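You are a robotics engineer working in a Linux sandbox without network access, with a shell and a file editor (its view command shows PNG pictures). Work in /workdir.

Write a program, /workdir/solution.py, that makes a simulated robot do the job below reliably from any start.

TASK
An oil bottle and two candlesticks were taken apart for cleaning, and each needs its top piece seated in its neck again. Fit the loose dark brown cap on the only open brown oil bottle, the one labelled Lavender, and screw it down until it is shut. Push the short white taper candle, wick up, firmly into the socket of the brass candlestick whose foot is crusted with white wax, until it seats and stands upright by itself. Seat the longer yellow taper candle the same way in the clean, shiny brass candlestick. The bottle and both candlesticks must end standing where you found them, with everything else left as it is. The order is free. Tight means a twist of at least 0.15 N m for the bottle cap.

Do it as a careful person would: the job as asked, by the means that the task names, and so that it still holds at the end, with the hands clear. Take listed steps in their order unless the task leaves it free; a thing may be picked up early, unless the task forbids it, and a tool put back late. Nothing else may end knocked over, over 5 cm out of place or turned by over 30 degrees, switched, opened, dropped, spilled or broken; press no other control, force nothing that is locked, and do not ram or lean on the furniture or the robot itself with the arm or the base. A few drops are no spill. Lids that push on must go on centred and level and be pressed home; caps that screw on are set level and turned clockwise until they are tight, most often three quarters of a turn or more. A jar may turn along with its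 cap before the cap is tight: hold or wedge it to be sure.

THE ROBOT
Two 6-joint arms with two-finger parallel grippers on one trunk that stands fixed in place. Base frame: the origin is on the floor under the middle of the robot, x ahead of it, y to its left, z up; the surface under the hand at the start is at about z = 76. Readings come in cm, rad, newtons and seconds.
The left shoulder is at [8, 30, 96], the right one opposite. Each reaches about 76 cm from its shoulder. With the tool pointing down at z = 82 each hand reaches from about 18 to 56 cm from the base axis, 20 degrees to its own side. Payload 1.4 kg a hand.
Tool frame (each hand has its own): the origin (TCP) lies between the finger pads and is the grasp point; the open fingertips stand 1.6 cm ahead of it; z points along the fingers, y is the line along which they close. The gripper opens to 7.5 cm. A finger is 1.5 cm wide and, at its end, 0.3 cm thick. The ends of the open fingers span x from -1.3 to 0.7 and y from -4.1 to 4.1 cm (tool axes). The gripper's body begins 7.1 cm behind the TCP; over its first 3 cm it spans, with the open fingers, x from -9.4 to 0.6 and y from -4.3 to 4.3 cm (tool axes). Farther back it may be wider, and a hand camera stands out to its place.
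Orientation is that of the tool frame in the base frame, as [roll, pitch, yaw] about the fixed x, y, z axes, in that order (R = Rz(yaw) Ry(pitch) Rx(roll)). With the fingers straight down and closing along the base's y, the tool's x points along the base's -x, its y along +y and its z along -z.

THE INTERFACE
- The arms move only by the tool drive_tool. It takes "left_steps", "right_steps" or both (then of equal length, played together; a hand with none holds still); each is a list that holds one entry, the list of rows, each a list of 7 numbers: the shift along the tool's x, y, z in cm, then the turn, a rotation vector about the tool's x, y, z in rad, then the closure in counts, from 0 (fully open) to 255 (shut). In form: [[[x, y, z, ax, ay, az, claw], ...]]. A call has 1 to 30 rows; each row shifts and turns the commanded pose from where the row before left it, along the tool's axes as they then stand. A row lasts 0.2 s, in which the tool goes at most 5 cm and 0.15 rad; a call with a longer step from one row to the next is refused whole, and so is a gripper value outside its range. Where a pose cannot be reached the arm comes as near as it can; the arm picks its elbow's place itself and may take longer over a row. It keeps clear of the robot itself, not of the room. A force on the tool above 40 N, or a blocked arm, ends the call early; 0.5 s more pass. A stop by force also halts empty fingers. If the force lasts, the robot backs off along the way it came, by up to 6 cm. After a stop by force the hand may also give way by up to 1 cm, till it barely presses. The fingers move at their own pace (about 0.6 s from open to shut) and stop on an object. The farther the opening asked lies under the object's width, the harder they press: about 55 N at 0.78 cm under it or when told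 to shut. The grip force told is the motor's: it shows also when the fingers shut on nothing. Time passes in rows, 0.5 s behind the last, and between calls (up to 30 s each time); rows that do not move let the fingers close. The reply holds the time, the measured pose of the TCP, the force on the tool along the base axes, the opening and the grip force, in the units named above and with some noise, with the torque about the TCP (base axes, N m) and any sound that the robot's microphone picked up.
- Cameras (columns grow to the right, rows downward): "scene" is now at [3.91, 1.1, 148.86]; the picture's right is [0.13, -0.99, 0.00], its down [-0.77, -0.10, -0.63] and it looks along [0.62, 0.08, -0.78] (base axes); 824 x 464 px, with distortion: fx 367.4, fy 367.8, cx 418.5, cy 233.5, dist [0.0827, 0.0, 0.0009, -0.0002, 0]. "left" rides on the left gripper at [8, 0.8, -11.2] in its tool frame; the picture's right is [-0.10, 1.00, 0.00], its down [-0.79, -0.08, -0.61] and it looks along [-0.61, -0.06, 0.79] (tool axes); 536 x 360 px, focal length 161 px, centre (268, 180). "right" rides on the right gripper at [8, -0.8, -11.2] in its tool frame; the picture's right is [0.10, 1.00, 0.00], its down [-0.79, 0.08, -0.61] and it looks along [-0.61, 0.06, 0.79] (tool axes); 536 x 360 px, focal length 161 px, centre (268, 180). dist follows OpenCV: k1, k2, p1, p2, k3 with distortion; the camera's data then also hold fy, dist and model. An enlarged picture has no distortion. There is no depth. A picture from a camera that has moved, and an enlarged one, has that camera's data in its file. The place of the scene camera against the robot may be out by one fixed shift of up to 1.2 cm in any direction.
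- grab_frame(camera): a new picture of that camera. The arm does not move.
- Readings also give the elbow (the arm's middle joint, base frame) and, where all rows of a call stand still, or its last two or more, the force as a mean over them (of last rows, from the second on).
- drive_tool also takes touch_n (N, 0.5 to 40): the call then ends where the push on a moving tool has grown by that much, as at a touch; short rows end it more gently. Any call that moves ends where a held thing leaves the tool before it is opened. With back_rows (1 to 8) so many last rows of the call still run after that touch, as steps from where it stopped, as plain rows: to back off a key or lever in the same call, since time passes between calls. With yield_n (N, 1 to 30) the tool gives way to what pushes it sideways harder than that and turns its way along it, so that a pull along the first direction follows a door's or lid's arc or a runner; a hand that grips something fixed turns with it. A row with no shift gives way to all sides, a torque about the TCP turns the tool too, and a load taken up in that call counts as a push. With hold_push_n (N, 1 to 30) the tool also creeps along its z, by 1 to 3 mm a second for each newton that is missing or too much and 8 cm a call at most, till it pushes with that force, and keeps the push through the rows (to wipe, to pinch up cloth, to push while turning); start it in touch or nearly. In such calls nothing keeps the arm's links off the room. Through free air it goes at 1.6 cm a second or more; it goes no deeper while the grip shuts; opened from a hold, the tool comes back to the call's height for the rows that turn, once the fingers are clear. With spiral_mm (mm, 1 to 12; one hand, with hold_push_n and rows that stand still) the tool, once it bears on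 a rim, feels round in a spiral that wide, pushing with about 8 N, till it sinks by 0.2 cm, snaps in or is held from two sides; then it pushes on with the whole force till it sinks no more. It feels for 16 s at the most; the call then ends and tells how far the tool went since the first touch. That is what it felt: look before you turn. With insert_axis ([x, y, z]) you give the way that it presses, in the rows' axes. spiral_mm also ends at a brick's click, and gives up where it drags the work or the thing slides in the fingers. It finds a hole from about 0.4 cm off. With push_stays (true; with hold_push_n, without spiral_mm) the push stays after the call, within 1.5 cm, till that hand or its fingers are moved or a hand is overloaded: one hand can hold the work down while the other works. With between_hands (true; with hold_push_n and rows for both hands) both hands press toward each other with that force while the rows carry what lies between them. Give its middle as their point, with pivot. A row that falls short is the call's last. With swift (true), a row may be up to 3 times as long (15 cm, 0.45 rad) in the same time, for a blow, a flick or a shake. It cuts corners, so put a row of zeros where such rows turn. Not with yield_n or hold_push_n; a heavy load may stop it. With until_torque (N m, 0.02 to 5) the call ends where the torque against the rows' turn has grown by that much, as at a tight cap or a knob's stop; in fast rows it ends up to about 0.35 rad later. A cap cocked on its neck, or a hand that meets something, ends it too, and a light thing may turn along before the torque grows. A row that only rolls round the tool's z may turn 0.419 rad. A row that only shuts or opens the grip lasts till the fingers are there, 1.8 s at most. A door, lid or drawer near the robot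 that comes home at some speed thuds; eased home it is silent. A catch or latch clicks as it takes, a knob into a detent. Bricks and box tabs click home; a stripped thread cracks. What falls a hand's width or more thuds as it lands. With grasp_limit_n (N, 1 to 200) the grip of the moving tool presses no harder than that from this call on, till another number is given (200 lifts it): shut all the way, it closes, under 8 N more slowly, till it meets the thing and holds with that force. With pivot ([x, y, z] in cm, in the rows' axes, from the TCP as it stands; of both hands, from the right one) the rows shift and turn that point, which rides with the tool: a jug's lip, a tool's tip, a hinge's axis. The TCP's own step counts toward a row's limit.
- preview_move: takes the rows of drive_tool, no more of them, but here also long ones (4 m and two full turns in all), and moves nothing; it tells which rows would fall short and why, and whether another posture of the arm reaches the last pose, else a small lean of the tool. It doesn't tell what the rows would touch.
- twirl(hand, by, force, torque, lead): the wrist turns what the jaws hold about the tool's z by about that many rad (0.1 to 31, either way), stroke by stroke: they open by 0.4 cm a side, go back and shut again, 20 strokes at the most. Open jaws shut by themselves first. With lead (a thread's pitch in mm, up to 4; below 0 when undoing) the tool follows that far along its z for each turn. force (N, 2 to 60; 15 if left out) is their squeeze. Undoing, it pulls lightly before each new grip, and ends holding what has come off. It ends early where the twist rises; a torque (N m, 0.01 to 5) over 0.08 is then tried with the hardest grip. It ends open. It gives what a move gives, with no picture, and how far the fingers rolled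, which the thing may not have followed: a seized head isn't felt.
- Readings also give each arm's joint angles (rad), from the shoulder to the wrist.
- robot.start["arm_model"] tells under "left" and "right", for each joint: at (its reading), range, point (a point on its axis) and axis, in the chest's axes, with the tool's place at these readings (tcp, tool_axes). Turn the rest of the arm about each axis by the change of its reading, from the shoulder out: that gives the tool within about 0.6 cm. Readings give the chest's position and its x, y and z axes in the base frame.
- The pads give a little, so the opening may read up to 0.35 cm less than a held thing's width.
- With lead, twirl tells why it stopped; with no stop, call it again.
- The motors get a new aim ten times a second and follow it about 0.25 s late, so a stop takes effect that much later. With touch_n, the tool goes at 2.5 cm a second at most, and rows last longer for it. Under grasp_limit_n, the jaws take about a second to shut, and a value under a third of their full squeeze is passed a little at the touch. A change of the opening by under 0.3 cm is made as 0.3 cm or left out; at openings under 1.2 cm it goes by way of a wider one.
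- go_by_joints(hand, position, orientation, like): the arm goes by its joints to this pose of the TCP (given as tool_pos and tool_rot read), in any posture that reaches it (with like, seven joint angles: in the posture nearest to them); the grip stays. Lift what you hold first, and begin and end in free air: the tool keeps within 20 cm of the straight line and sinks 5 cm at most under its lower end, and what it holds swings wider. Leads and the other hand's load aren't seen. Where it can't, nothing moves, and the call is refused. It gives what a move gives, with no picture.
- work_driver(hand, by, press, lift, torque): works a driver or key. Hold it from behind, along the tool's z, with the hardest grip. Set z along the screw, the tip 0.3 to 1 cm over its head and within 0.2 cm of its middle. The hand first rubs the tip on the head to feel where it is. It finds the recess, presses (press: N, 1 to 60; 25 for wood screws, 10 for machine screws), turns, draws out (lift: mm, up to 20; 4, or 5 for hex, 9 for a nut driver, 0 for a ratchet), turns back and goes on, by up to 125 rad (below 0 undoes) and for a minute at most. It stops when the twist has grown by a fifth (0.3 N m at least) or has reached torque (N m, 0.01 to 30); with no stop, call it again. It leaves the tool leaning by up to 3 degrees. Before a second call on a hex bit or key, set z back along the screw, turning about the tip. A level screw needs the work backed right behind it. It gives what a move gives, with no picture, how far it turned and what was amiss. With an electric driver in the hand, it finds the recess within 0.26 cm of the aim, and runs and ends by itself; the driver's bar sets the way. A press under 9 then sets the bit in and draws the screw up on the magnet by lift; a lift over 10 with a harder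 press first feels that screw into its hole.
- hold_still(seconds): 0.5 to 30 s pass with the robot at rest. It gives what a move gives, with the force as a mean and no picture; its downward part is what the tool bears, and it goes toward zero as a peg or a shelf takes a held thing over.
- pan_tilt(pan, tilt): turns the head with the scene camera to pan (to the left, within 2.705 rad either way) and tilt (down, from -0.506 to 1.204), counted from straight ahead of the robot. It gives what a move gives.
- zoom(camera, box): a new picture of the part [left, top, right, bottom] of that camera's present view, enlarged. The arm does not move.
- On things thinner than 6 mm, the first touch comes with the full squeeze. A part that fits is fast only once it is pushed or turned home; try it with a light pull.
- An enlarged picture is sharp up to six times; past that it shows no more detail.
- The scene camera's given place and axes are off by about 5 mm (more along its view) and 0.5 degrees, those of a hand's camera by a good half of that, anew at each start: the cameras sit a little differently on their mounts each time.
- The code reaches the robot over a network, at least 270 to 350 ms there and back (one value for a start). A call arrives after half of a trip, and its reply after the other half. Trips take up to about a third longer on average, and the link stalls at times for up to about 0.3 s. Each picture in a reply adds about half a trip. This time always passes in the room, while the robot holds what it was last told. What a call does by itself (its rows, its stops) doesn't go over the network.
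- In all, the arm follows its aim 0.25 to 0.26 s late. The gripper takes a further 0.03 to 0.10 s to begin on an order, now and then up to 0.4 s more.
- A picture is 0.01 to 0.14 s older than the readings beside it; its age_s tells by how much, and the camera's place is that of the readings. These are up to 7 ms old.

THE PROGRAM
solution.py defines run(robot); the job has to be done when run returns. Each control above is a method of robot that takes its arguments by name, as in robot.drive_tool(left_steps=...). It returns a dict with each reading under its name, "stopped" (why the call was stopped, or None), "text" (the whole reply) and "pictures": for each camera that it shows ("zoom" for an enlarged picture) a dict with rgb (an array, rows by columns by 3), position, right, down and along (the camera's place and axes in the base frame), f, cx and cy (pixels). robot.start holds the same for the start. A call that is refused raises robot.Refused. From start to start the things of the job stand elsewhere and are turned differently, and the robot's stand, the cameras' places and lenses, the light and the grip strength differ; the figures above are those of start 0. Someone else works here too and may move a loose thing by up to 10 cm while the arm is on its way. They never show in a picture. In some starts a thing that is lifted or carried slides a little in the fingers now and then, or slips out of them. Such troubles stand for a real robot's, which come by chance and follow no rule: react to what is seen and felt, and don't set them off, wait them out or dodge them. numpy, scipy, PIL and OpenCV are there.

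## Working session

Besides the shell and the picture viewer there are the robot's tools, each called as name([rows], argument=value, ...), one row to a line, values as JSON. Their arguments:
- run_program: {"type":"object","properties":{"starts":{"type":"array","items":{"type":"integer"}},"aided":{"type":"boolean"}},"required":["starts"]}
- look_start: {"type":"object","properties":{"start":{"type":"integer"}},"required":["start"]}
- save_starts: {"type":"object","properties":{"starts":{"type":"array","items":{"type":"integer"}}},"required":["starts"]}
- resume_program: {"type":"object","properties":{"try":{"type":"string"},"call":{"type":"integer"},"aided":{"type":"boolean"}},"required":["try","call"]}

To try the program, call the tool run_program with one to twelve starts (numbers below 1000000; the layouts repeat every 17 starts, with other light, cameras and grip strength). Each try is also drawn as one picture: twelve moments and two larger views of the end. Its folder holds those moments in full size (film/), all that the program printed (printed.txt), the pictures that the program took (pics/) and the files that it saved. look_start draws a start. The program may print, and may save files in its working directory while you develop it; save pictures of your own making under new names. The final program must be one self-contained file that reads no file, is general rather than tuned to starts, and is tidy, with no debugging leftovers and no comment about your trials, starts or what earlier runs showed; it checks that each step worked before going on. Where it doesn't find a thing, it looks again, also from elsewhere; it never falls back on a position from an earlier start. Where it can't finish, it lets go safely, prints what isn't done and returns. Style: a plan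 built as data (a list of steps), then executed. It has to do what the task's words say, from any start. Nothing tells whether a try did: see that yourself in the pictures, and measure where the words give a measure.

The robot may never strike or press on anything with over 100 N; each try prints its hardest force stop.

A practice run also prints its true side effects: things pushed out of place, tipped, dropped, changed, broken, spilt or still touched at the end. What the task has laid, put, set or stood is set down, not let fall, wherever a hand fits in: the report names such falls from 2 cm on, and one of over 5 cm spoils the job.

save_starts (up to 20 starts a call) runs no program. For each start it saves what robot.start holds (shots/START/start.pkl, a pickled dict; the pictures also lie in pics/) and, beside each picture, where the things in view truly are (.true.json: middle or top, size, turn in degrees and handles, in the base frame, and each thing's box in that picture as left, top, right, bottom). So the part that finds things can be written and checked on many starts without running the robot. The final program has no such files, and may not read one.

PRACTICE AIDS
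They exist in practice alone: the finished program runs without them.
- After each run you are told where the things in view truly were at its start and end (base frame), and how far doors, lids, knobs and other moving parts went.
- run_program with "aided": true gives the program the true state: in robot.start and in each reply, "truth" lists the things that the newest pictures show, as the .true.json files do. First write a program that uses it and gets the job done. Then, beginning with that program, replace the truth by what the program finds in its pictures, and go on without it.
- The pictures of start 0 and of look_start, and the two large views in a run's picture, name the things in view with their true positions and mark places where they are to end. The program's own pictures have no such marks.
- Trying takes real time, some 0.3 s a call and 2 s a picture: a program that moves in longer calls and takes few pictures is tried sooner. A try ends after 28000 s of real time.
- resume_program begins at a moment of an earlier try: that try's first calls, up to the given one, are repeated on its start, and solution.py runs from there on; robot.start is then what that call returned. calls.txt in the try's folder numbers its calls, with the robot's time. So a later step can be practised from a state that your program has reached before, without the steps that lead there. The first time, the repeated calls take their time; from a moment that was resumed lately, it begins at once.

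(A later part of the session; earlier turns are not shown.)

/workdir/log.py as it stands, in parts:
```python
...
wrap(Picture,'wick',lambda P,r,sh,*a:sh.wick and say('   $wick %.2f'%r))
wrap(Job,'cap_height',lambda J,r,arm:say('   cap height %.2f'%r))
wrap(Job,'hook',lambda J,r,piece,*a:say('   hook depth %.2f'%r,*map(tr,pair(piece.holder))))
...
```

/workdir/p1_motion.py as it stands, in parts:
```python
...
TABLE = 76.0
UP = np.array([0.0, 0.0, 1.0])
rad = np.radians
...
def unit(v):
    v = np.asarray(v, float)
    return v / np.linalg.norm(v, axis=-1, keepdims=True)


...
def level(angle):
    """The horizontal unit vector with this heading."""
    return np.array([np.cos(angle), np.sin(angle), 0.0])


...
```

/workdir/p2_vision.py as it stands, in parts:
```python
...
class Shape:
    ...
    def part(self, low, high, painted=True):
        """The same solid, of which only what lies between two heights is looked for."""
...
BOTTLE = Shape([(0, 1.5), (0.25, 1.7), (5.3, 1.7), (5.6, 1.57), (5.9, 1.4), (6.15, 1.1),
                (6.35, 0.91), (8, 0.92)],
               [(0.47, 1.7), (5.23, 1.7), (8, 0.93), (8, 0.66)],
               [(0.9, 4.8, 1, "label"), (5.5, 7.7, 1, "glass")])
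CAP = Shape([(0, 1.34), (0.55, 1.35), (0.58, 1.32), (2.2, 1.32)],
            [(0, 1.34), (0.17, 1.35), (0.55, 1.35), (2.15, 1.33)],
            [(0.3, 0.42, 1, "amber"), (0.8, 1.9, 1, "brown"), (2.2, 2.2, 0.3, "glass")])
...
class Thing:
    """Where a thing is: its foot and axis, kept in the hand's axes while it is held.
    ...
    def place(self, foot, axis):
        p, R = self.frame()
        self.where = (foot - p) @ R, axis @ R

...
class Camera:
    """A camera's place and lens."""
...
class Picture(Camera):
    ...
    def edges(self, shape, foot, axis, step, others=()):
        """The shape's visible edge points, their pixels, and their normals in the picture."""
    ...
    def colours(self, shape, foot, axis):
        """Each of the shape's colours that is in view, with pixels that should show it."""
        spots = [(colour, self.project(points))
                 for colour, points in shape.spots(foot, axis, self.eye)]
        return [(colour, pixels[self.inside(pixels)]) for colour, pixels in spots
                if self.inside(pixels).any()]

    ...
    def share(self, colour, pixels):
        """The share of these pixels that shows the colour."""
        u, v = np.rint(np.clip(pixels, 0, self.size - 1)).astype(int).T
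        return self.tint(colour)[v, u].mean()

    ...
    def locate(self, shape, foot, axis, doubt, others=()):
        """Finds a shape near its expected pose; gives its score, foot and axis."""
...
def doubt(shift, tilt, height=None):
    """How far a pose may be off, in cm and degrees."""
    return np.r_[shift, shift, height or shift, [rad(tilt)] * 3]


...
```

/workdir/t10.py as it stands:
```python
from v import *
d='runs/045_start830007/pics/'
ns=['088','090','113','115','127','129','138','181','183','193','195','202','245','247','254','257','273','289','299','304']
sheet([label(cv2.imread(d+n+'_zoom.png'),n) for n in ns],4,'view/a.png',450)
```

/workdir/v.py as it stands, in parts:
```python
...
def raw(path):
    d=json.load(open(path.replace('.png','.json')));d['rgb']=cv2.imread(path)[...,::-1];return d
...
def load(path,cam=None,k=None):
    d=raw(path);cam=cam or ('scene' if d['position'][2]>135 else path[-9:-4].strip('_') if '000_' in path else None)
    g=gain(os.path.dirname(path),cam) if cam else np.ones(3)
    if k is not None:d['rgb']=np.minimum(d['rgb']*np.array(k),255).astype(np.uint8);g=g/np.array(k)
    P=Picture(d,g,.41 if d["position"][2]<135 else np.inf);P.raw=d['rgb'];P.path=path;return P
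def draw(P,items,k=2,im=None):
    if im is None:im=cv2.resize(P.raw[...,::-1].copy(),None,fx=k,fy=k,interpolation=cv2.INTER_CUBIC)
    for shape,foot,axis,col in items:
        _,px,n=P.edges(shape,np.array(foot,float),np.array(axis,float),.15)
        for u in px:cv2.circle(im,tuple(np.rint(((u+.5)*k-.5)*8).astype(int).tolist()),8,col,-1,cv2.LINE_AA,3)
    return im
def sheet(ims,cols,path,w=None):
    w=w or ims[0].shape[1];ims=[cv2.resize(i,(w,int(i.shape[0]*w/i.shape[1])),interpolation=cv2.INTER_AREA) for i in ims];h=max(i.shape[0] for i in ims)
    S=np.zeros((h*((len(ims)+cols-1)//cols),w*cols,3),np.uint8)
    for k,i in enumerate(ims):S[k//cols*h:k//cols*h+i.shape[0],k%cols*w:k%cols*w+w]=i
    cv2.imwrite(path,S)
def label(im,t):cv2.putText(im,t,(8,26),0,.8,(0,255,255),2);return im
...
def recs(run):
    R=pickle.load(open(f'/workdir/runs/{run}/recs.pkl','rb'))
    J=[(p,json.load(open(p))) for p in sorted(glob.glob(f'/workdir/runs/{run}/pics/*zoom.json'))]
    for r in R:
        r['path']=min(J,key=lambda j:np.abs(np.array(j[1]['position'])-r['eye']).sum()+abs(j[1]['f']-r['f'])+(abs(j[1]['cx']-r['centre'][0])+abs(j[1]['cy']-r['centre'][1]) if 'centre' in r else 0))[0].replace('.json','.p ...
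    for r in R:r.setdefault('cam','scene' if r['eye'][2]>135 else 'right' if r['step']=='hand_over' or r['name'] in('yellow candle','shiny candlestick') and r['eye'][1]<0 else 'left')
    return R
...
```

```bash
cd /workdir && cat reval3.py; cat p1_motion.py
```

```text
# old against new locate, on recorded first looks, from jittered priors
from v import *
from multiprocessing import Pool
OLD={};exec(open('p1_motion.py').read()+open('old/p2_044.py').read(),OLD);old=OLD['Picture'].locate
def one(run):
    out=[];rng=np.random.default_rng(1);R=recs(run)
    for k,r in enumerate(R):
        d=r['doubt']
        if r['cam']=='scene' or d[0]<2:continue
        P=load(r['path'],r['cam']);sh=shp(r);h=(sh.sides[0]+min(sh.sides[1],sh.height))/2;s,f,a=r['out']
        for j in range(6 if r['step']=='hand_over' else r['step']!='take_back'):
            foot=r['foot']+rng.normal(0,.1*d[0],3);ax=unit(r['axis']+rng.normal(0,.015,3))
            t=time.process_time();s1,f1,a1=old(P,sh,foot,ax,d,oth(r));t1=time.process_time();s2,f2,a2=P.locate(sh,foot,ax,d,oth(r));t2=time.process_time()
            sight=unit(f+h*a-P.eye)
            out.append(dict(run=run,n=r['n'],name=r['name'],step=r['step'],d=d[0],s=s,s1=s1,s2=s2,t1=t1-t,t2=t2-t1,e1=np.linalg.norm(f1+h*a1-f-h*a),e2=np.linalg.norm(f2+h*a2-f-h*a),
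                 z0=(f+h*a-r['foot']-h*r['axis'])@sight,z1=(f1+h*a1-r['foot']-h*r['axis'])@sight,z2=(f2+h*a2-r['foot']-h*r['axis'])@sight,diff=np.linalg.norm(f2+h*a2-f1-h*a1)))
    return out
if __name__=='__main__':
    cv2.setNumThreads(1)
    with Pool(2) as p:O=sum(p.map(one,sorted(os.path.basename(p) for p in glob.glob('runs/038_*')+glob.glob('runs/041_*'))),[])
    pickle.dump(O,open('reval.pkl','wb'))
"""Caps the lavender oil bottle and seats the two taper candles.

The things are found by fitting their shapes to the pictures. A standing bottle would turn along
with its cap, so one hand holds it in the air while the other fits the cap and screws it tight;
then it is put back. Each candle is turned on the table until the wrist can stand it wick up, and
is then worked into its socket and pressed home. Job.plan lists the steps, and run executes them.

Lengths are in cm, angles in rad and forces in N, in the robot's base frame.
"""
from collections import namedtuple
from contextlib import suppress
from copy import copy
from functools import partial
from itertools import product

import cv2
import numpy as np
from scipy.spatial.transform import Rotation

TABLE = 76.0
UP = np.array([0.0, 0.0, 1.0])
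rad = np.radians


class Trouble(Exception):
    """A step did not work out; the message says what was seen or felt."""


def unit(v):
    v = np.asarray(v, float)
    return v / np.linalg.norm(v, axis=-1, keepdims=True)


def turned(vector):
    """The rotation matrix of a rotation vector."""
    return Rotation.from_rotvec(vector).as_matrix()


def turn_of(matrix):
    """The rotation vector of a rotation matrix."""
    return Rotation.from_matrix(matrix).as_rotvec()


def level(angle):
    """The horizontal unit vector with this heading."""
    return np.array([np.cos(angle), np.sin(angle), 0.0])


def heading_of(v):
    return np.arctan2(v[1], v[0])


def wrapped(angle):
    return (angle + np.pi) % (2 * np.pi) - np.pi


def at_height(p, z):
    return np.array([p[0], p[1], z], float)


def attitude(heading, pitch):
    """Tool axes with the fingers pitched down, closing level, and the camera underneath."""
    z = np.cos(pitch) * level(heading) - np.sin(pitch) * UP
    y = level(heading + np.pi / 2)
    return np.c_[np.cross(y, z), y, z]


# ---------------------------------------------------------------- the arms

UPPER_ARM, FOREARM, WRIST_LINK = 26.40, 25.23, 7.39
ELBOW_BEND = 0.240
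TCP_FROM_WRIST = np.array([4.37, 0.0, 16.64])
JOINT_LOW = np.array([-2.58, -1.535, 0.28, -1.535, 0.035, -2.059])
JOINT_HIGH = np.array([2.58, 2.059, 3.054, 1.535, 3.106, 2.059])
STIFFNESS = np.array([80.0, 80.0, 80.0, 10.0, 10.0, 10.0])       # N m per rad
FRICTION_LAG = np.array([5.0, 13.0, 7.0, 5.0, 5.0, 6.0]) * 1e-3  # rad
FULL_OPENING = 7.5


class Arm:
    """One arm: its kinematics, its readings, and moves that make up for joint friction."""

    def __init__(self, body, side):
        self.body, self.side = body, side
        self.sign = 1 if side == "left" else -1
        self.base = np.array([6.0, 30.0 * self.sign, 96.0])
        self.read(body.robot.start)
        self.start_afresh()
        self.claw = 0.0
        self.lag = np.array([-FRICTION_LAG, FRICTION_LAG])

    def read(self, reply):
        self.p = np.array(reply[self.side + "_tool_pos"], float)
        self.R = Rotation.from_euler("xyz", reply[self.side + "_tool_rot"]).as_matrix()
        self.force = np.array(reply[self.side + "_force"], float)
        self.torque = np.array(reply[self.side + "_torque"], float)
        self.opening = reply[self.side + "_gripper_width"]
        self.q = self.joints(self.p, self.R)

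    def start_afresh(self):
        """At the start and after any stop, the arm aims where it stands."""
        self.command, self.goal, self.way = (self.p, self.R), self.q, np.zeros(6)

    def joints(self, p, R):
        """Joint angles for a tool pose; the elbow's is out of range if that is too far."""
        wrist = p - R @ TCP_FROM_WRIST - self.base
        yaw = heading_of(wrist)
        out, side, z = level(yaw), level(yaw + np.pi / 2), R[:, 2]
        link = unit(z - (z @ side) * side)
        x0 = np.cross(side, link)
        roll = np.arctan2(R[:, 0] @ np.cross(z, x0), R[:, 0] @ x0)
        end = wrist - WRIST_LINK * link
        r, h = end @ out - 2.0, end[2]
        cosine = (r * r + h * h - UPPER_ARM ** 2 - FOREARM ** 2) / (2 * UPPER_ARM * FOREARM)
        bend = np.arccos(max(cosine, -1)) if cosine < 1 else -np.arccosh(cosine)
        rise = np.arctan2(h, r) + np.arctan2(FOREARM * np.sin(bend),
                                             UPPER_ARM + FOREARM * np.cos(bend))
        pitch = np.arctan2(-link[2], link @ out)
        return np.array([-self.sign * yaw, np.pi / 2 - rise, bend + ELBOW_BEND,
                         pitch + rise - bend - ELBOW_BEND,
                         np.pi / 2 + self.sign * np.arcsin(np.clip(z @ side, -1, 1)),
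                         -self.sign * roll])

    def chain(self, q):
        """Elbow, end of the forearm, wrist and tool axes at these joint angles."""
        yaw = -self.sign * q[0]
        out, side = level(yaw), level(yaw + np.pi / 2)
        rise = np.pi / 2 - q[1]
        upper, fore, link = (np.cos(a) * out + np.sin(a) * UP for a in
                             (rise, rise - q[2] + ELBOW_BEND, rise - q[2] - q[3]))
        elbow = self.base + 2.0 * out + UPPER_ARM * upper
        end = elbow + FOREARM * fore
        swing, roll = self.sign * (q[4] - np.pi / 2), -self.sign * q[5]
        z = np.cos(swing) * link + np.sin(swing) * side
        x0 = np.cross(side, link)
        x = np.cos(roll) * x0 + np.sin(roll) * np.cross(z, x0)
        return elbow, end, end + WRIST_LINK * link, np.c_[x, np.cross(z, x), z]

    def pose(self, q):
        _, _, wrist, R = self.chain(q)
        return wrist + R @ TCP_FROM_WRIST, R

    def jacobian(self, q):
        """Shift (m) and turn of the tool for each joint's turn."""
        p, R = self.pose(q)
        moved = [self.pose(q + step) for step in np.eye(6) * 1e-5]
        return np.array([np.r_[(p2 - p) / 100, turn_of(R2 @ R.T)] for p2, R2 in moved]).T / 1e-5

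    @staticmethod
    def leeway(q):
        """How far the joints are from their nearest limit."""
        return min(np.min(q - JOINT_LOW), np.min(JOINT_HIGH - q))

    def reachable(self, q):
        """These joint angles, eased back within their limits if they are just beyond."""
        if self.leeway(q) < -0.15:
            raise Trouble(f"the {self.side} arm does not reach {np.round(self.pose(q)[0], 1)}")
        return np.clip(q, JOINT_LOW + 0.02, JOINT_HIGH - 0.02)

    def send(self, commands, **options):
        """Plays joint commands, a row each; tells why it was stopped, if it was."""
        rows = []
        p, R = self.command
        for q in commands:
            p2, R2 = self.pose(np.clip(q, JOINT_LOW + 0.005, JOINT_HIGH - 0.005))
            turn = turn_of(R.T @ R2)
            n = int(max(np.linalg.norm(p2 - p) / 4.9, np.linalg.norm(turn) / 0.148)) + 1
            for k in range(n):
                shift = (R @ turned(turn * k / n)).T @ (p2 - p) / n
                rows.append([float(v) for v in (*shift, *turn / n, self.claw)])
            p, R = p2, R2
        self.command = (p, R)
        for first in range(0, len(rows), 30):
            steps = {self.side + "_steps": [rows[first:first + 30]]}
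            reply = self.body.call("drive_tool", **steps, **options)
            if reply["stopped"]:
                return reply["stopped"]
        return None

    def lead(self):
        """What has to be added to the joint angles to overcome friction."""
        return self.lag.mean(0) + self.way * (self.lag[1] - self.lag[0]) / 2

    def commands(self, path, last):
        """The commands that take the joints along a path against their friction."""
        commands = []
        for q in path:
            moving = np.abs(q - last) > 4e-4
            self.way = np.where(moving, np.sign(q - last), self.way)
            last = np.where(moving, q, last)
            commands.append(q + self.lead())
        self.goal = path[-1]
        return commands

    def follow(self, path, free=True):
        """Goes along joint angles. Moves in free air also teach each joint's lag."""
        path = [self.reachable(q) for q in path]
        stopped = self.send(self.commands(path, self.q if free else self.goal))
        if stopped:
            raise Trouble(f"the {self.side} arm was stopped: {stopped}")
        if free and self.p[2] > TABLE + 3:
            miss = np.clip(self.goal - self.q, -0.02, 0.02)
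            for row, way in enumerate((-1, 1)):
                self.lag[row] += np.where(self.way == way, 0.4 * miss, 0)

    def press(self, force, point):
        """Bears on a point with this force for a moment, by aiming each joint beyond its place."""
        wrench = np.r_[force, np.cross(point - self.p, force) / 100]
        beyond = self.jacobian(self.q).T @ wrench / STIFFNESS
        q = self.q
        self.send([q + share * beyond for share in
                   np.r_[np.linspace(0.1, 1, 7), 1, 1, 1, np.linspace(0.8, 0, 5)]])
        self.goal, self.way = q, np.zeros(6)

    def eased(self, q0, q1, speed):
        """Shares of the way between two postures, one a row, slow at both ends."""
        (p0, R0), (p1, R1) = self.pose(q0), self.pose(q1)
        length = max(np.linalg.norm(p1 - p0), 25 * np.linalg.norm(turn_of(R1 @ R0.T)),
                     25 * np.abs(q1 - q0).max())
        n = int(length / (0.2 * speed) + min(length, 2.0)) + 1
        t = np.arange(1, n + 1) / n
        return t - 0.6 * np.sin(2 * np.pi * t) / (2 * np.pi)

    def swing_path(self, q0, q1, speed=12.0):
        return [q0 + s * (q1 - q0) for s in self.eased(q0, q1, speed)]

    def line_path(self, q0, p1, R1, speed=8.0):
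        p0, R0 = self.pose(q0)
        turn = turn_of(R1 @ R0.T)
        return [self.joints(p0 + s * (p1 - p0), turned(s * turn) @ R0)
                for s in self.eased(q0, self.joints(p1, R1), speed)]

    def aim(self):
        return self.pose(self.goal)

    def line(self, p, R=None, speed=8.0, free=True):
        """Takes the TCP straight to p."""
        R = self.aim()[1] if R is None else R
        self.follow(self.line_path(self.q if free else self.goal, p, R, speed), free)

    def settle(self, within=0.1, tries=3):
        """Creeps up on the present goal until the readings agree with it."""
        for _ in range(tries):
            if np.linalg.norm(self.p - self.aim()[0]) < within:
                return
            self.follow([self.goal] * 2)

    def fingers(self, opening, force=200):
        """Sets the opening; zero shuts the fingers with the given force."""
        self.claw = 255 * max(0.0, 1 - opening / FULL_OPENING)
        self.send([self.joints(*self.command)], grasp_limit_n=force)
        return self.opening


class Body:
    """The robot, with both arms' readings kept up to date."""

    def __init__(self, robot):
        self.robot = robot
        self.left, self.right = Arm(self, "left"), Arm(self, "right")

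    def call(self, control, **arguments):
        try:
            reply = getattr(self.robot, control)(**arguments)
        except self.robot.Refused as refusal:
            raise Trouble(f"the robot refused {control}: {refusal}") from None
        if "left_tool_pos" in reply:
            for arm in (self.left, self.right):
                arm.read(reply)
                if reply["stopped"]:
                    arm.start_afresh()
        return reply
```

```bash
cd /workdir && cat > t11.py <<'E'
from v import *
import collections
S=collections.defaultdict(list)
for p in sorted(glob.glob('runs/03[48]_*/recs.pkl')+glob.glob('runs/041_*/recs.pkl')):
    for r in pickle.load(open(p,'rb')):
        if r['step']=='search':continue
        S[r['step'],r['name'],r.get('cam')=='scene',float(r['doubt'][0]),tuple(np.round(r['shape']['sides'],1))].append(r['out'][0])
for k,v in sorted(S.items(),key=lambda kv:str(kv[0])):
    print('%-13s %-17s %d %.2f %-12s n=%3d min %.2f p10 %.2f med %.2f'%(k[0],k[1],k[2],k[3],[float(x) for x in k[4]],len(v),min(v),np.percentile(v,10),np.median(v)))
E
python3 t11.py
```

```text
check_bottle  cap               0 0.20 [0.0, inf]   n= 12 min 0.59 p10 0.69 med 0.75
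check_bottle  cap               1 0.20 [0.0, inf]   n= 23 min 0.76 p10 0.80 med 0.85
check_bottle  oil bottle        0 1.00 [0.0, 6.3]   n= 12 min 0.49 p10 0.51 med 0.64
check_bottle  oil bottle        1 2.00 [0.0, 6.3]   n= 23 min 0.62 p10 0.63 med 0.70
check_bottle  shiny candlestick 0 1.00 [6.5, 15.2]  n= 12 min 0.56 p10 0.63 med 0.69
check_bottle  shiny candlestick 1 2.00 [6.5, 15.2]  n= 23 min 0.69 p10 0.70 med 0.72
check_bottle  waxy candlestick  0 1.00 [6.5, 15.2]  n= 12 min 0.68 p10 0.70 med 0.71
check_bottle  waxy candlestick  1 2.00 [6.5, 15.2]  n= 23 min 0.69 p10 0.74 med 0.79
check_bottle  white candle      0 1.00 [0.0, inf]   n= 12 min 0.50 p10 0.62 med 0.81
check_bottle  white candle      1 2.00 [0.0, inf]   n= 23 min 0.76 p10 0.78 med 0.85
check_bottle  yellow candle     0 1.00 [0.0, inf]   n= 11 min 0.62 p10 0.66 med 0.73
check_bottle  yellow candle     1 2.00 [0.0, inf]   n= 23 min 0.68 p10 0.74 med 0.82
check_candle  shiny candlestick 0 1.00 [6.5, 15.2]  n= 23 min 0.42 p10 0.53 med 0.62
check_candle  shiny candlestick 1 2.00 [6.5, 15.2]  n= 46 min 0.45 p10 0.49 med 0.64
check_candle  waxy candlestick  0 1.00 [6.5, 15.2]  n= 14 min 0.04 p10 0.19 med 0.57
check_candle  waxy candlestick  1 2.00 [6.5, 15.2]  n= 23 min 0.52 p10 0.55 med 0.63
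check_candle  white candle      0 0.15 [2.4, 8.5]   n= 12 min 0.44 p10 0.58 med 0.64
check_candle  white candle      1 0.15 [2.4, 8.5]   n= 23 min 0.45 p10 0.50 med 0.60
check_candle  yellow candle     0 0.15 [2.4, 13.0]  n= 11 min 0.33 p10 0.33 med 0.56
check_candle  yellow candle     0 1.00 [0.0, inf]   n= 11 min 0.62 p10 0.66 med 0.73
check_candle  yellow candle     1 0.15 [2.4, 13.0]  n= 23 min 0.52 p10 0.60 med 0.75
check_candle  yellow candle     1 2.00 [0.0, inf]   n= 23 min 0.67 p10 0.73 med 0.83
fit_cap       cap               0 0.12 [0.0, inf]   n= 41 min 0.51 p10 0.58 med 0.65
fit_cap       cap               0 0.60 [0.0, inf]   n= 35 min 0.54 p10 0.63 med 0.70
fit_cap       cap               0 0.70 [0.0, inf]   n= 41 min 0.54 p10 0.59 med 0.65
fit_cap       oil bottle        0 0.10 [3.5, 8.0]   n= 35 min 0.52 p10 0.55 med 0.63
fit_cap       oil bottle        0 0.30 [3.5, 8.0]   n= 41 min 0.49 p10 0.58 med 0.68
fit_cap       oil bottle        0 1.20 [3.5, 8.0]   n= 17 min 0.52 p10 0.57 med 0.60
fit_cap       oil bottle        0 2.00 [3.5, 8.0]   n= 24 min 0.50 p10 0.54 med 0.62
hand_over     oil bottle        0 0.40 [0.0, inf]   n= 35 min 0.56 p10 0.66 med 0.70
hand_over     oil bottle        0 1.80 [0.0, inf]   n= 12 min 0.57 p10 0.58 med 0.65
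hand_over     oil bottle        0 2.40 [0.0, inf]   n= 23 min 0.56 p10 0.58 med 0.65
lift_bottle   cap               0 1.00 [0.0, inf]   n=  3 min 0.81 p10 0.81 med 0.82
lift_bottle   cap               1 2.00 [0.0, inf]   n=  2 min 0.86 p10 0.86 med 0.87
lift_bottle   shiny candlestick 0 1.00 [6.5, 15.2]  n=  3 min 0.69 p10 0.69 med 0.69
lift_bottle   shiny candlestick 1 2.00 [6.5, 15.2]  n=  2 min 0.69 p10 0.69 med 0.71
lift_bottle   waxy candlestick  0 1.00 [6.5, 15.2]  n=  3 min 0.70 p10 0.70 med 0.70
lift_bottle   waxy candlestick  1 2.00 [6.5, 15.2]  n=  2 min 0.80 p10 0.80 med 0.80
lift_bottle   white candle      0 1.00 [0.0, inf]   n=  3 min 0.74 p10 0.74 med 0.75
lift_bottle   white candle      1 2.00 [0.0, inf]   n=  2 min 0.90 p10 0.90 med 0.91
lift_bottle   yellow candle     0 1.00 [0.0, inf]   n=  3 min 0.71 p10 0.73 med 0.79
lift_bottle   yellow candle     1 2.00 [0.0, inf]   n=  2 min 0.84 p10 0.84 med 0.85
lift_candle   shiny candlestick 0 1.00 [6.5, 15.2]  n=  1 min 0.70 p10 0.70 med 0.70
lift_candle   white candle      0 0.40 [0.0, inf]   n= 38 min 0.66 p10 0.77 med 0.87
lift_candle   white candle      0 1.30 [0.0, inf]   n= 12 min 0.74 p10 0.78 med 0.87
lift_candle   white candle      0 2.40 [0.0, inf]   n= 26 min 0.86 p10 0.87 med 0.90
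lift_candle   yellow candle     0 0.40 [0.0, inf]   n= 40 min 0.45 p10 0.46 med 0.55
lift_candle   yellow candle     0 1.30 [0.0, inf]   n= 17 min 0.67 p10 0.70 med 0.77
lift_candle   yellow candle     0 2.40 [0.0, inf]   n= 23 min 0.68 p10 0.75 med 0.82
lift_cap      cap               0 0.40 [0.0, inf]   n= 35 min 0.76 p10 0.78 med 0.85
lift_cap      cap               0 1.30 [0.0, inf]   n= 12 min 0.72 p10 0.75 med 0.83
lift_cap      cap               0 2.40 [0.0, inf]   n= 23 min 0.68 p10 0.74 med 0.79
put_back      cap               0 0.60 [0.0, inf]   n= 35 min 0.50 p10 0.60 med 0.67
put_back      oil bottle        0 0.10 [3.5, 8.0]   n= 35 min 0.45 p10 0.51 med 0.59
screw_cap     cap               0 0.60 [0.0, inf]   n= 35 min 0.66 p10 0.70 med 0.77
screw_cap     cap               0 0.70 [0.0, inf]   n=108 min 0.60 p10 0.66 med 0.76
screw_cap     oil bottle        0 0.10 [3.5, 8.0]   n= 35 min 0.45 p10 0.52 med 0.61
seat_candle   shiny candlestick 0 0.30 [6.5, 15.2]  n= 34 min 0.46 p10 0.57 med 0.65
seat_candle   shiny candlestick 0 1.00 [6.5, 15.2]  n=  4 min 0.69 p10 0.69 med 0.69
seat_candle   shiny candlestick 0 1.20 [6.5, 15.2]  n= 11 min 0.63 p10 0.71 med 0.78
seat_candle   shiny candlestick 0 2.00 [6.5, 15.2]  n= 23 min 0.57 p10 0.76 med 0.80
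seat_candle   shiny candlestick 1 2.00 [6.5, 15.2]  n=  3 min 0.69 p10 0.70 med 0.71
seat_candle   waxy candlestick  0 0.30 [6.5, 15.2]  n= 35 min 0.55 p10 0.56 med 0.65
seat_candle   waxy candlestick  0 1.20 [6.5, 15.2]  n= 12 min 0.58 p10 0.63 med 0.71
seat_candle   waxy candlestick  0 2.00 [6.5, 15.2]  n= 24 min 0.29 p10 0.64 med 0.72
seat_candle   waxy candlestick  1 2.00 [6.5, 15.2]  n=  3 min 0.75 p10 0.75 med 0.78
seat_candle   white candle      0 0.12 [0.0, 3.3]   n= 35 min 0.53 p10 0.59 med 0.68
seat_candle   white candle      0 0.70 [0.0, 3.3]   n= 36 min 0.59 p10 0.66 med 0.75
seat_candle   white candle      1 2.00 [0.0, inf]   n=  1 min 0.90 p10 0.90 med 0.90
seat_candle   yellow candle     0 0.12 [0.0, 3.3]   n= 34 min 0.35 p10 0.53 med 0.67
seat_candle   yellow candle     0 0.70 [0.0, 3.3]   n= 34 min 0.43 p10 0.55 med 0.66
seat_candle   yellow candle     0 1.00 [0.0, inf]   n=  4 min 0.63 p10 0.63 med 0.65
seat_candle   yellow candle     1 2.00 [0.0, inf]   n=  3 min 0.73 p10 0.75 med 0.83
take_back     cap               0 0.40 [0.0, inf]   n= 35 min 0.59 p10 0.66 med 0.73
take_back     cap               0 1.30 [0.0, inf]   n= 12 min 0.66 p10 0.68 med 0.73
take_back     cap               0 2.40 [0.0, inf]   n= 23 min 0.64 p10 0.68 med 0.72
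turn_candle   shiny candlestick 0 1.00 [6.5, 15.2]  n=  6 min 0.68 p10 0.68 med 0.69
turn_candle   shiny candlestick 1 2.00 [6.5, 15.2]  n= 10 min 0.69 p10 0.69 med 0.73
turn_candle   waxy candlestick  0 1.00 [6.5, 15.2]  n=  4 min 0.70 p10 0.70 med 0.71
turn_candle   waxy candlestick  1 2.00 [6.5, 15.2]  n=  7 min 0.75 p10 0.75 med 0.81
turn_candle   white candle      0 0.40 [0.0, inf]   n= 38 min 0.00 p10 0.59 med 0.81
turn_candle   white candle      0 1.00 [0.0, inf]   n=  4 min 0.00 p10 0.00 med 0.02
turn_candle   white candle      0 1.30 [0.0, inf]   n= 15 min 0.04 p10 0.04 med 0.77
turn_candle   white candle      0 2.40 [0.0, inf]   n= 30 min 0.05 p10 0.68 med 0.83
turn_candle   white candle      1 2.00 [0.0, inf]   n=  5 min -0.00 p10 0.00 med 0.02
turn_candle   yellow candle     0 0.40 [0.0, inf]   n= 35 min 0.61 p10 0.76 med 0.83
turn_candle   yellow candle     0 1.00 [0.0, inf]   n=  5 min 0.01 p10 0.29 med 0.74
turn_candle   yellow candle     0 1.30 [0.0, inf]   n= 13 min 0.07 p10 0.69 med 0.88
turn_candle   yellow candle     0 2.40 [0.0, inf]   n= 25 min 0.06 p10 0.76 med 0.89
turn_candle   yellow candle     1 2.00 [0.0, inf]   n=  9 min 0.00 p10 0.10 med 0.83
```

```bash
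cd /workdir && cat > t12.py <<'E'
from v import *
d='runs/045_start830007/pics/'
c0=Camera(raw(d+'000_left.png'));p0=np.array([39.76,30.07,88.46]);R0=Rotation.from_euler('xyz',[-3.134,0.002,-3.142]).as_matrix()
def tcp(P):
    R=P.axes@(R0.T@c0.axes).T;return P.eye-R@((c0.eye-p0)@R0),R
TOP=BOTTLE.part(3.5,8);ims=[]
for n in ('113','127','181','193','245'):
    P=load(d+n+'_zoom.png','left');p,R=tcp(P)
    s,f,a=P.locate(TOP,np.array([35.4,16.4,TABLE+12]),UP,doubt(2,5));print(n,'tcp',p,round(s,2),f,np.degrees(a[:2]))
    s2,f2,a2=P.locate(CAP,p-1.95*UP,unit(UP+.2*level(rad(-27))),doubt(.7,12));print('   cap',round(s2,2),f2,np.degrees(a2[:2]),(f2-p)@R,a2@R)
    ims.append(label(draw(P,[(TOP,f,a,(0,255,0)),(CAP,f2,a2,(0,0,255))]),n+' %.2f'%s))
for n in ('138','202','254','299'):
    P=load(d+n+'_zoom.png','left');p,R=tcp(P)
    s,f,a=P.locate(CAP,p-1.8*UP,UP,doubt(.9,6));print(n,'tcp',p,'cap',round(s,2),f,np.degrees(a[:2]))
    cap=Thing('cap',CAP);cap.place(f,a)
    for h in (6.4,6.8,7.3):
        s2,f2,a2=P.locate(TOP,f-h*a,a,doubt(.1,2,height=.6),[cap]);print('   ',h,round(s2,2),f2,np.degrees(a2[:2]),'height %.2f'%((f-f2)@a2),[(c,round(float(P.share(c,px)),2)) for c,px in P.colours(TOP,f2,a2)])
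    im=draw(P,[(CAP,f,a,(0,0,255))]);_,px,_=P.edges(TOP,f2,a2,.15,[cap])
    for u in px:cv2.circle(im,tuple((u*2).astype(int).tolist()),2,(0,255,0),-1)
    for c,px in P.colours(TOP,f2,a2):
        for u in px:cv2.circle(im,tuple((u*2).astype(int).tolist()),3,(255,255,0),-1)
    ims.append(label(im,n+' %.2f'%s2))
sheet(ims,3,'view/a.png',600)
E
python3 t12.py
```

```text
113 tcp [34.8  16.86 99.32] 0.39 [35.24 15.72 85.79] [-0.35  3.69]
   cap 0.44 [35.31 16.34 97.83] [-1.84  0.89] [ 0.11 -0.19  1.64] [-0.45 -0.03 -0.89]
127 tcp [34.79 16.72 97.28] 0.34 [34.77 15.73 85.75] [1.82 3.53]
   cap 0.39 [34.87 16.4  95.95] [2.25 3.04] [ 0.46 -0.11  1.28] [-0.49 -0.03 -0.87]
181 tcp [35.66 16.31 98.25] 0.39 [35.61 15.42 87.27] [0.45 5.59]
   cap 0.44 [36.13 15.79 97.08] [-1.9   4.53] [ 0.01 -0.18  1.35] [-0.43 -0.01 -0.9 ]
193 tcp [35.3  16.7  97.29] 0.38 [35.   15.47 86.38] [3.   5.62]
   cap 0.57 [35.48 16.33 96.44] [-4.51  7.73] [ 0.12 -0.16  0.93] [-0.35 -0.02 -0.93]
245 tcp [36.25 16.59 96.99] 0.39 [34.91 14.84 86.52] [4.78 9.74]
   cap 0.34 [36.36 16.02 95.31] [13.58  4.21] [ 0.51 -0.11  1.7 ] [-0.62 -0.02 -0.78]
138 tcp [35.57 16.14 93.53] cap 0.71 [35.53 15.89 92.59] [-0.1   5.35]
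    6.4 0.32 [35.54 15.26 85.77] [-0.47  5.41] height 6.84 [('label', 0.32), ('glass', 0.4)]
    6.8 0.32 [35.55 15.24 85.73] [-0.28  5.41] height 6.89 [('label', 0.32), ('glass', 0.4)]
    7.3 0.33 [35.56 15.22 85.67] [-0.04  5.37] height 6.95 [('label', 0.32), ('glass', 0.4)]
202 tcp [35.31 16.48 94.27] cap 0.66 [35.43 16.23 93.45] [-0.16  3.33]
    6.4 0.26 [35.43 15.81 86.71] [-0.9   3.09] height 6.76 [('label', 0.32), ('glass', 0.4)]
    6.8 0.26 [35.44 15.81 86.66] [-0.62  3.04] height 6.80 [('label', 0.33), ('glass', 0.4)]
    7.3 0.29 [35.41 15.76 86.55] [-0.19  2.72] height 6.91 [('label', 0.31), ('glass', 0.4)]
254 tcp [35.93 16.15 94.41] cap 0.7 [35.82 15.86 93.55] [3.92 8.47]
    6.4 0.35 [35.34 14.84 86.97] [3.04 8.72] height 6.68 [('label', 0.3), ('glass', 0.4)]
    6.8 0.36 [35.32 14.81 86.94] [3.47 8.78] height 6.71 [('label', 0.32), ('glass', 0.4)]
    7.3 0.33 [35.3  14.77 86.8 ] [4.09 8.65] height 6.86 [('label', 0.32), ('glass', 0.4)]
299 tcp [36.37 16.71 94.19] cap 0.75 [35.76 16.02 93.4 ] [5.11 9.04]
    6.4 0.31 [35.17 14.97 87.05] [4.63 8.82] height 6.46 [('label', 0.23), ('glass', 0.4)]
    6.8 0.31 [35.14 14.92 87.02] [5.08 9.06] height 6.50 [('label', 0.24), ('glass', 0.4)]
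    7.3 0.31 [35.12 14.88 86.95] [5.6  9.08] height 6.58 [('label', 0.25), ('glass', 0.4)]
```

View /workdir/view/a.png

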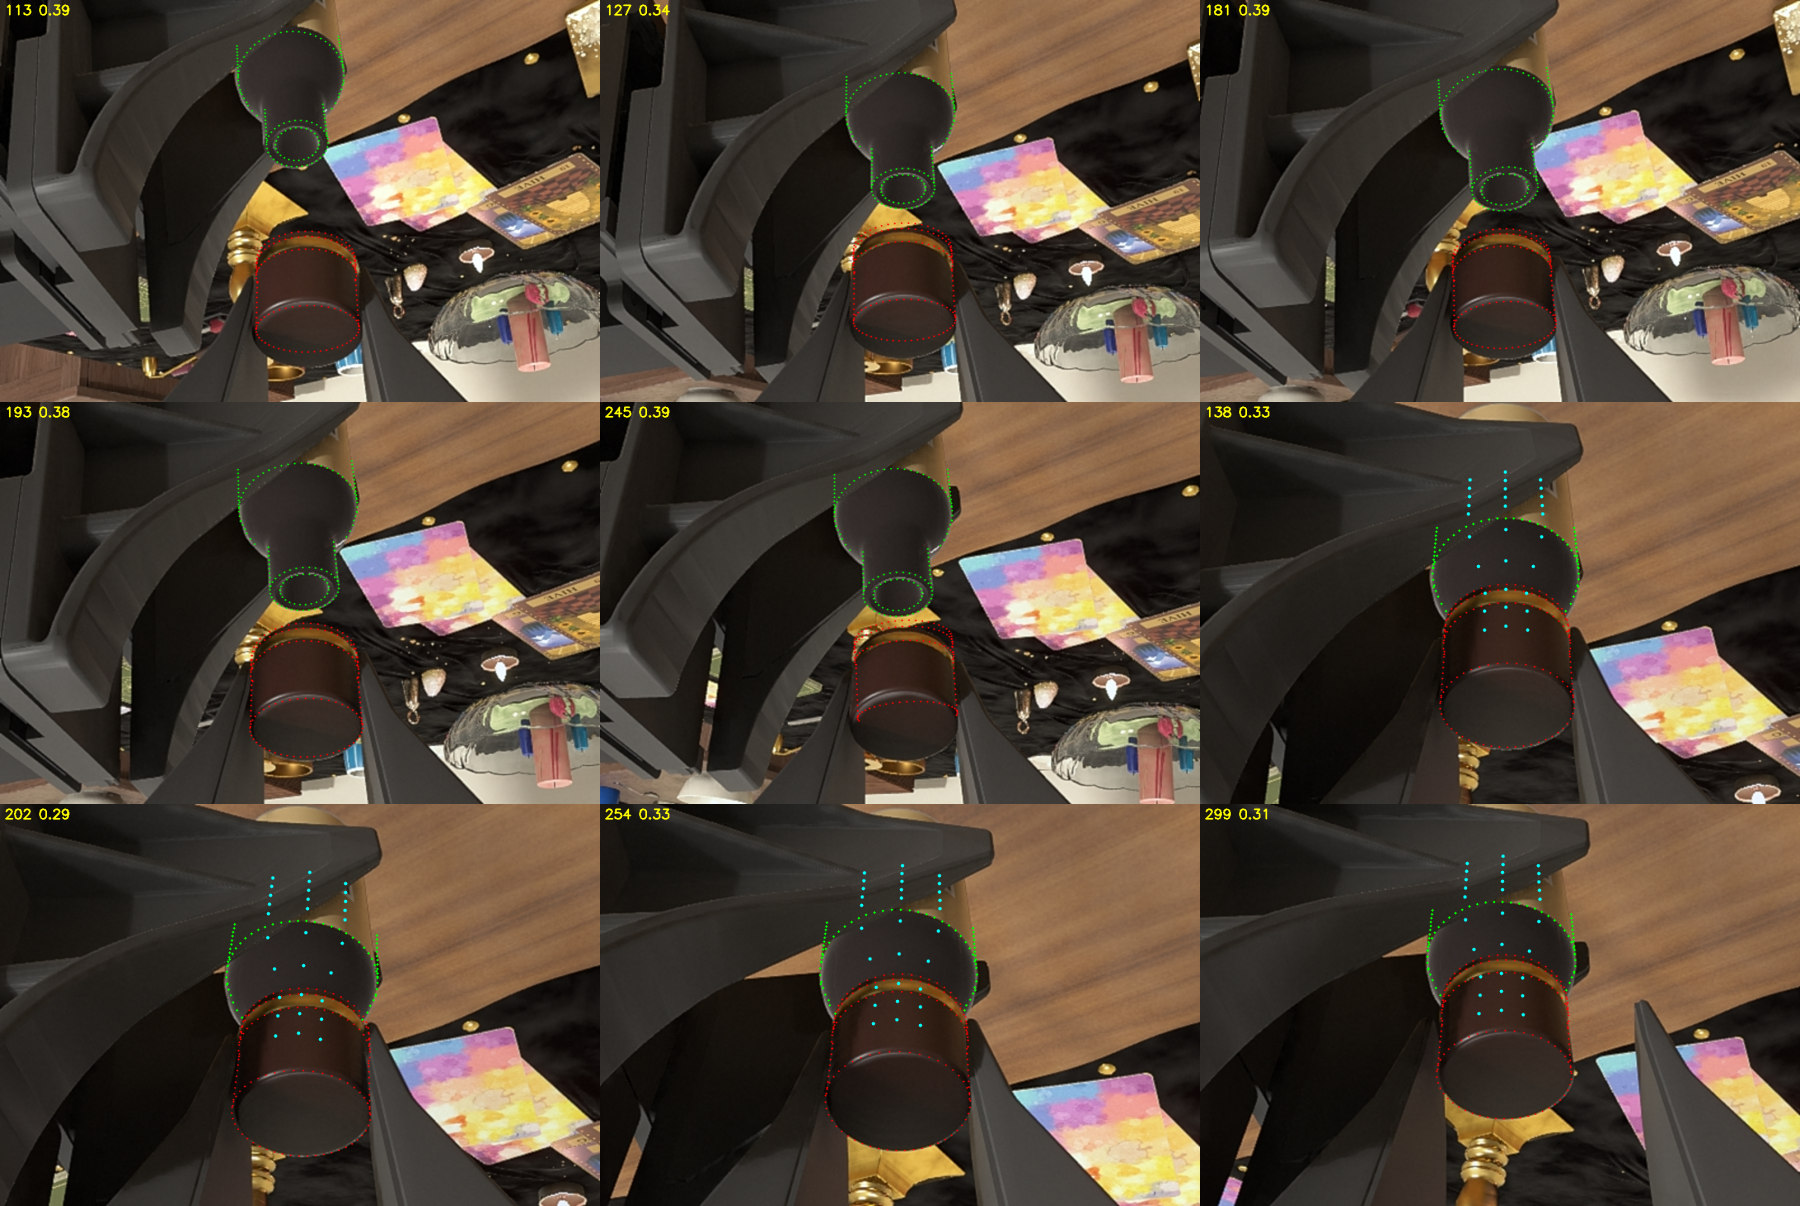

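```bash
cd /workdir && cat > t13.py <<'E'
from v import *
ims=[]
for run in sorted(os.path.basename(p) for p in glob.glob('runs/038_*')+glob.glob('runs/041_*')):
    R=recs(run)
    rs=[r for r in R if r['step']=='screw_cap' and r['name']=='oil bottle']
    if not rs:continue
    r=rs[-1];P=load(r['path'],r['cam']);s,f,a=r['out']
    im=cv2.imread(r['path'])[:,100:440].copy()
    ims.append(label(im,'%s %.2f z%.1f'%(run[9:],s,f[2])))
sheet(ims,8,'view/a.png',220)
E
python3 t13.py
```

```text
(no output)
```

View /workdir/view/a.png

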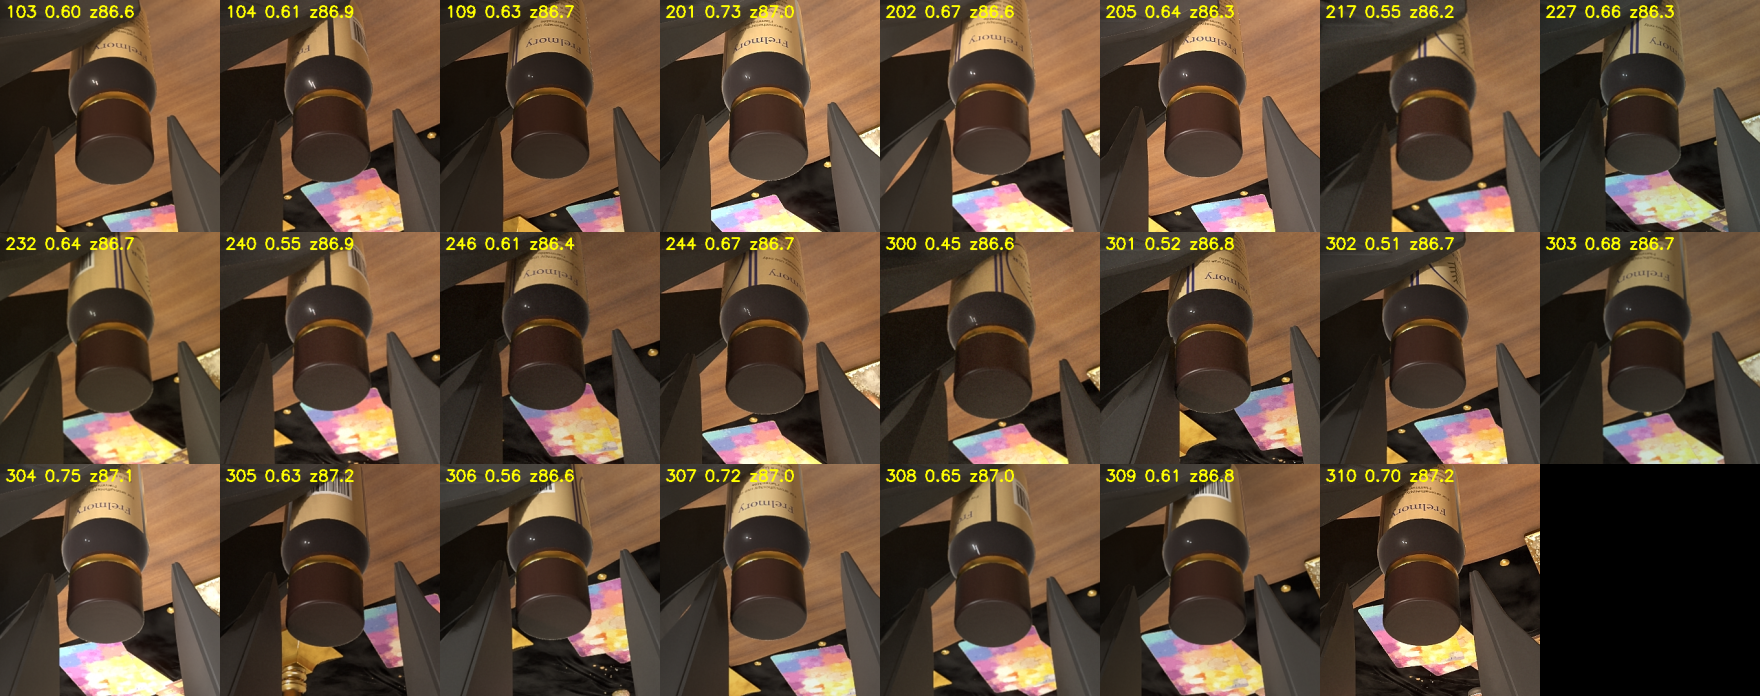

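```bash
cd /workdir && sed -n 66,92p runs/045_start830007/calls.txt | cut -c1-200; cat > t14.py <<'E'
from v import *
d='runs/045_start830007/pics/'
c0=Camera(raw(d+'000_right.png'));p0=np.array([39.79,-30.01,88.43]);R0=Rotation.from_euler('xyz',[3.136,0.003,-3.14]).as_matrix()
def tcp(P):
    R=P.axes@(R0.T@c0.axes).T;return P.eye-R@((c0.eye-p0)@R0),R
ims=[]
for n,back in (('088',7.5),('090',.5)):
    P=load(d+n+'_zoom.png','right');p,R=tcp(P)
    s,f,a=P.locate(BOTTLE,p+back*R[:,2]-1.5*UP,UP,doubt(2.4,4) if back>1 else doubt(1,4));print(n,p,R[:,2],round(s,2),f,np.degrees(a[:2]),'tcp over foot',(p-f)@a,(f-p)@R)
    ims.append(label(draw(P,[(BOTTLE,f,a,(0,255,0))]),n))
for run in ('041_start304','041_start300'):
  for r in [r for r in recs(run) if r['step']=='hand_over'][-2:]:
    P=load(r['path'],'right');s,f,a=r['out'];ims.append(label(draw(P,[(BOTTLE,f,a,(0,255,0))]),run));print(run,r['foot'],f,np.degrees(a[:2]))
sheet(ims,2,'view/a.png',600)
E
python3 t14.py
```

```text
66 132.8 s drive_tool
67 139.7 s drive_tool
68 140.8 s drive_tool
69 141.1 s zoom
70 145.2 s drive_tool
71 145.5 s zoom
72 147.5 s drive_tool
73 148.9 s drive_tool
74 150.2 s drive_tool
75 152.6 s drive_tool
76 157.7 s drive_tool
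77 159.1 s drive_tool
78 162.0 s drive_tool
79 162.3 s zoom
80 166.3 s drive_tool
81 166.7 s zoom
82 169.2 s drive_tool
83 170.9 s drive_tool
84 172.7 s drive_tool
85 176.0 s drive_tool
86 181.1 s drive_tool
87 183.4 s drive_tool
88 185.8 s drive_tool
89 186.1 s zoom
90 189.8 s drive_tool
91 190.1 s zoom
92 191.8 s drive_tool
088 [31.48  8.73 89.83] [ 0.5   0.87 -0.07] 0.7 [35.26 14.92 89.05] [-5.56  0.19] tcp over foot 1.121881276353121 [ 0.29 -0.21  7.29]
090 [35.54 15.09 92.45] [ 0.5   0.87 -0.04] 0.79 [35.61 15.43 89.16] [-7.18 -1.13] tcp over foot 3.279785865324676 [3.25 0.42 0.47]
041_start304 [35.41 16.67 87.96] [37.17 16.53 85.03] [ 3.78 -0.54]
041_start304 [37.16 16.55 85.03] [37.05 16.6  85.72] [5.91 1.02]
041_start300 [35.26 16.61 88.  ] [35.47 16.05 88.23] [-0.57 -3.13]
041_start300 [35.46 16.07 88.2 ] [35.54 16.52 88.41] [-1.63 -4.53]
```

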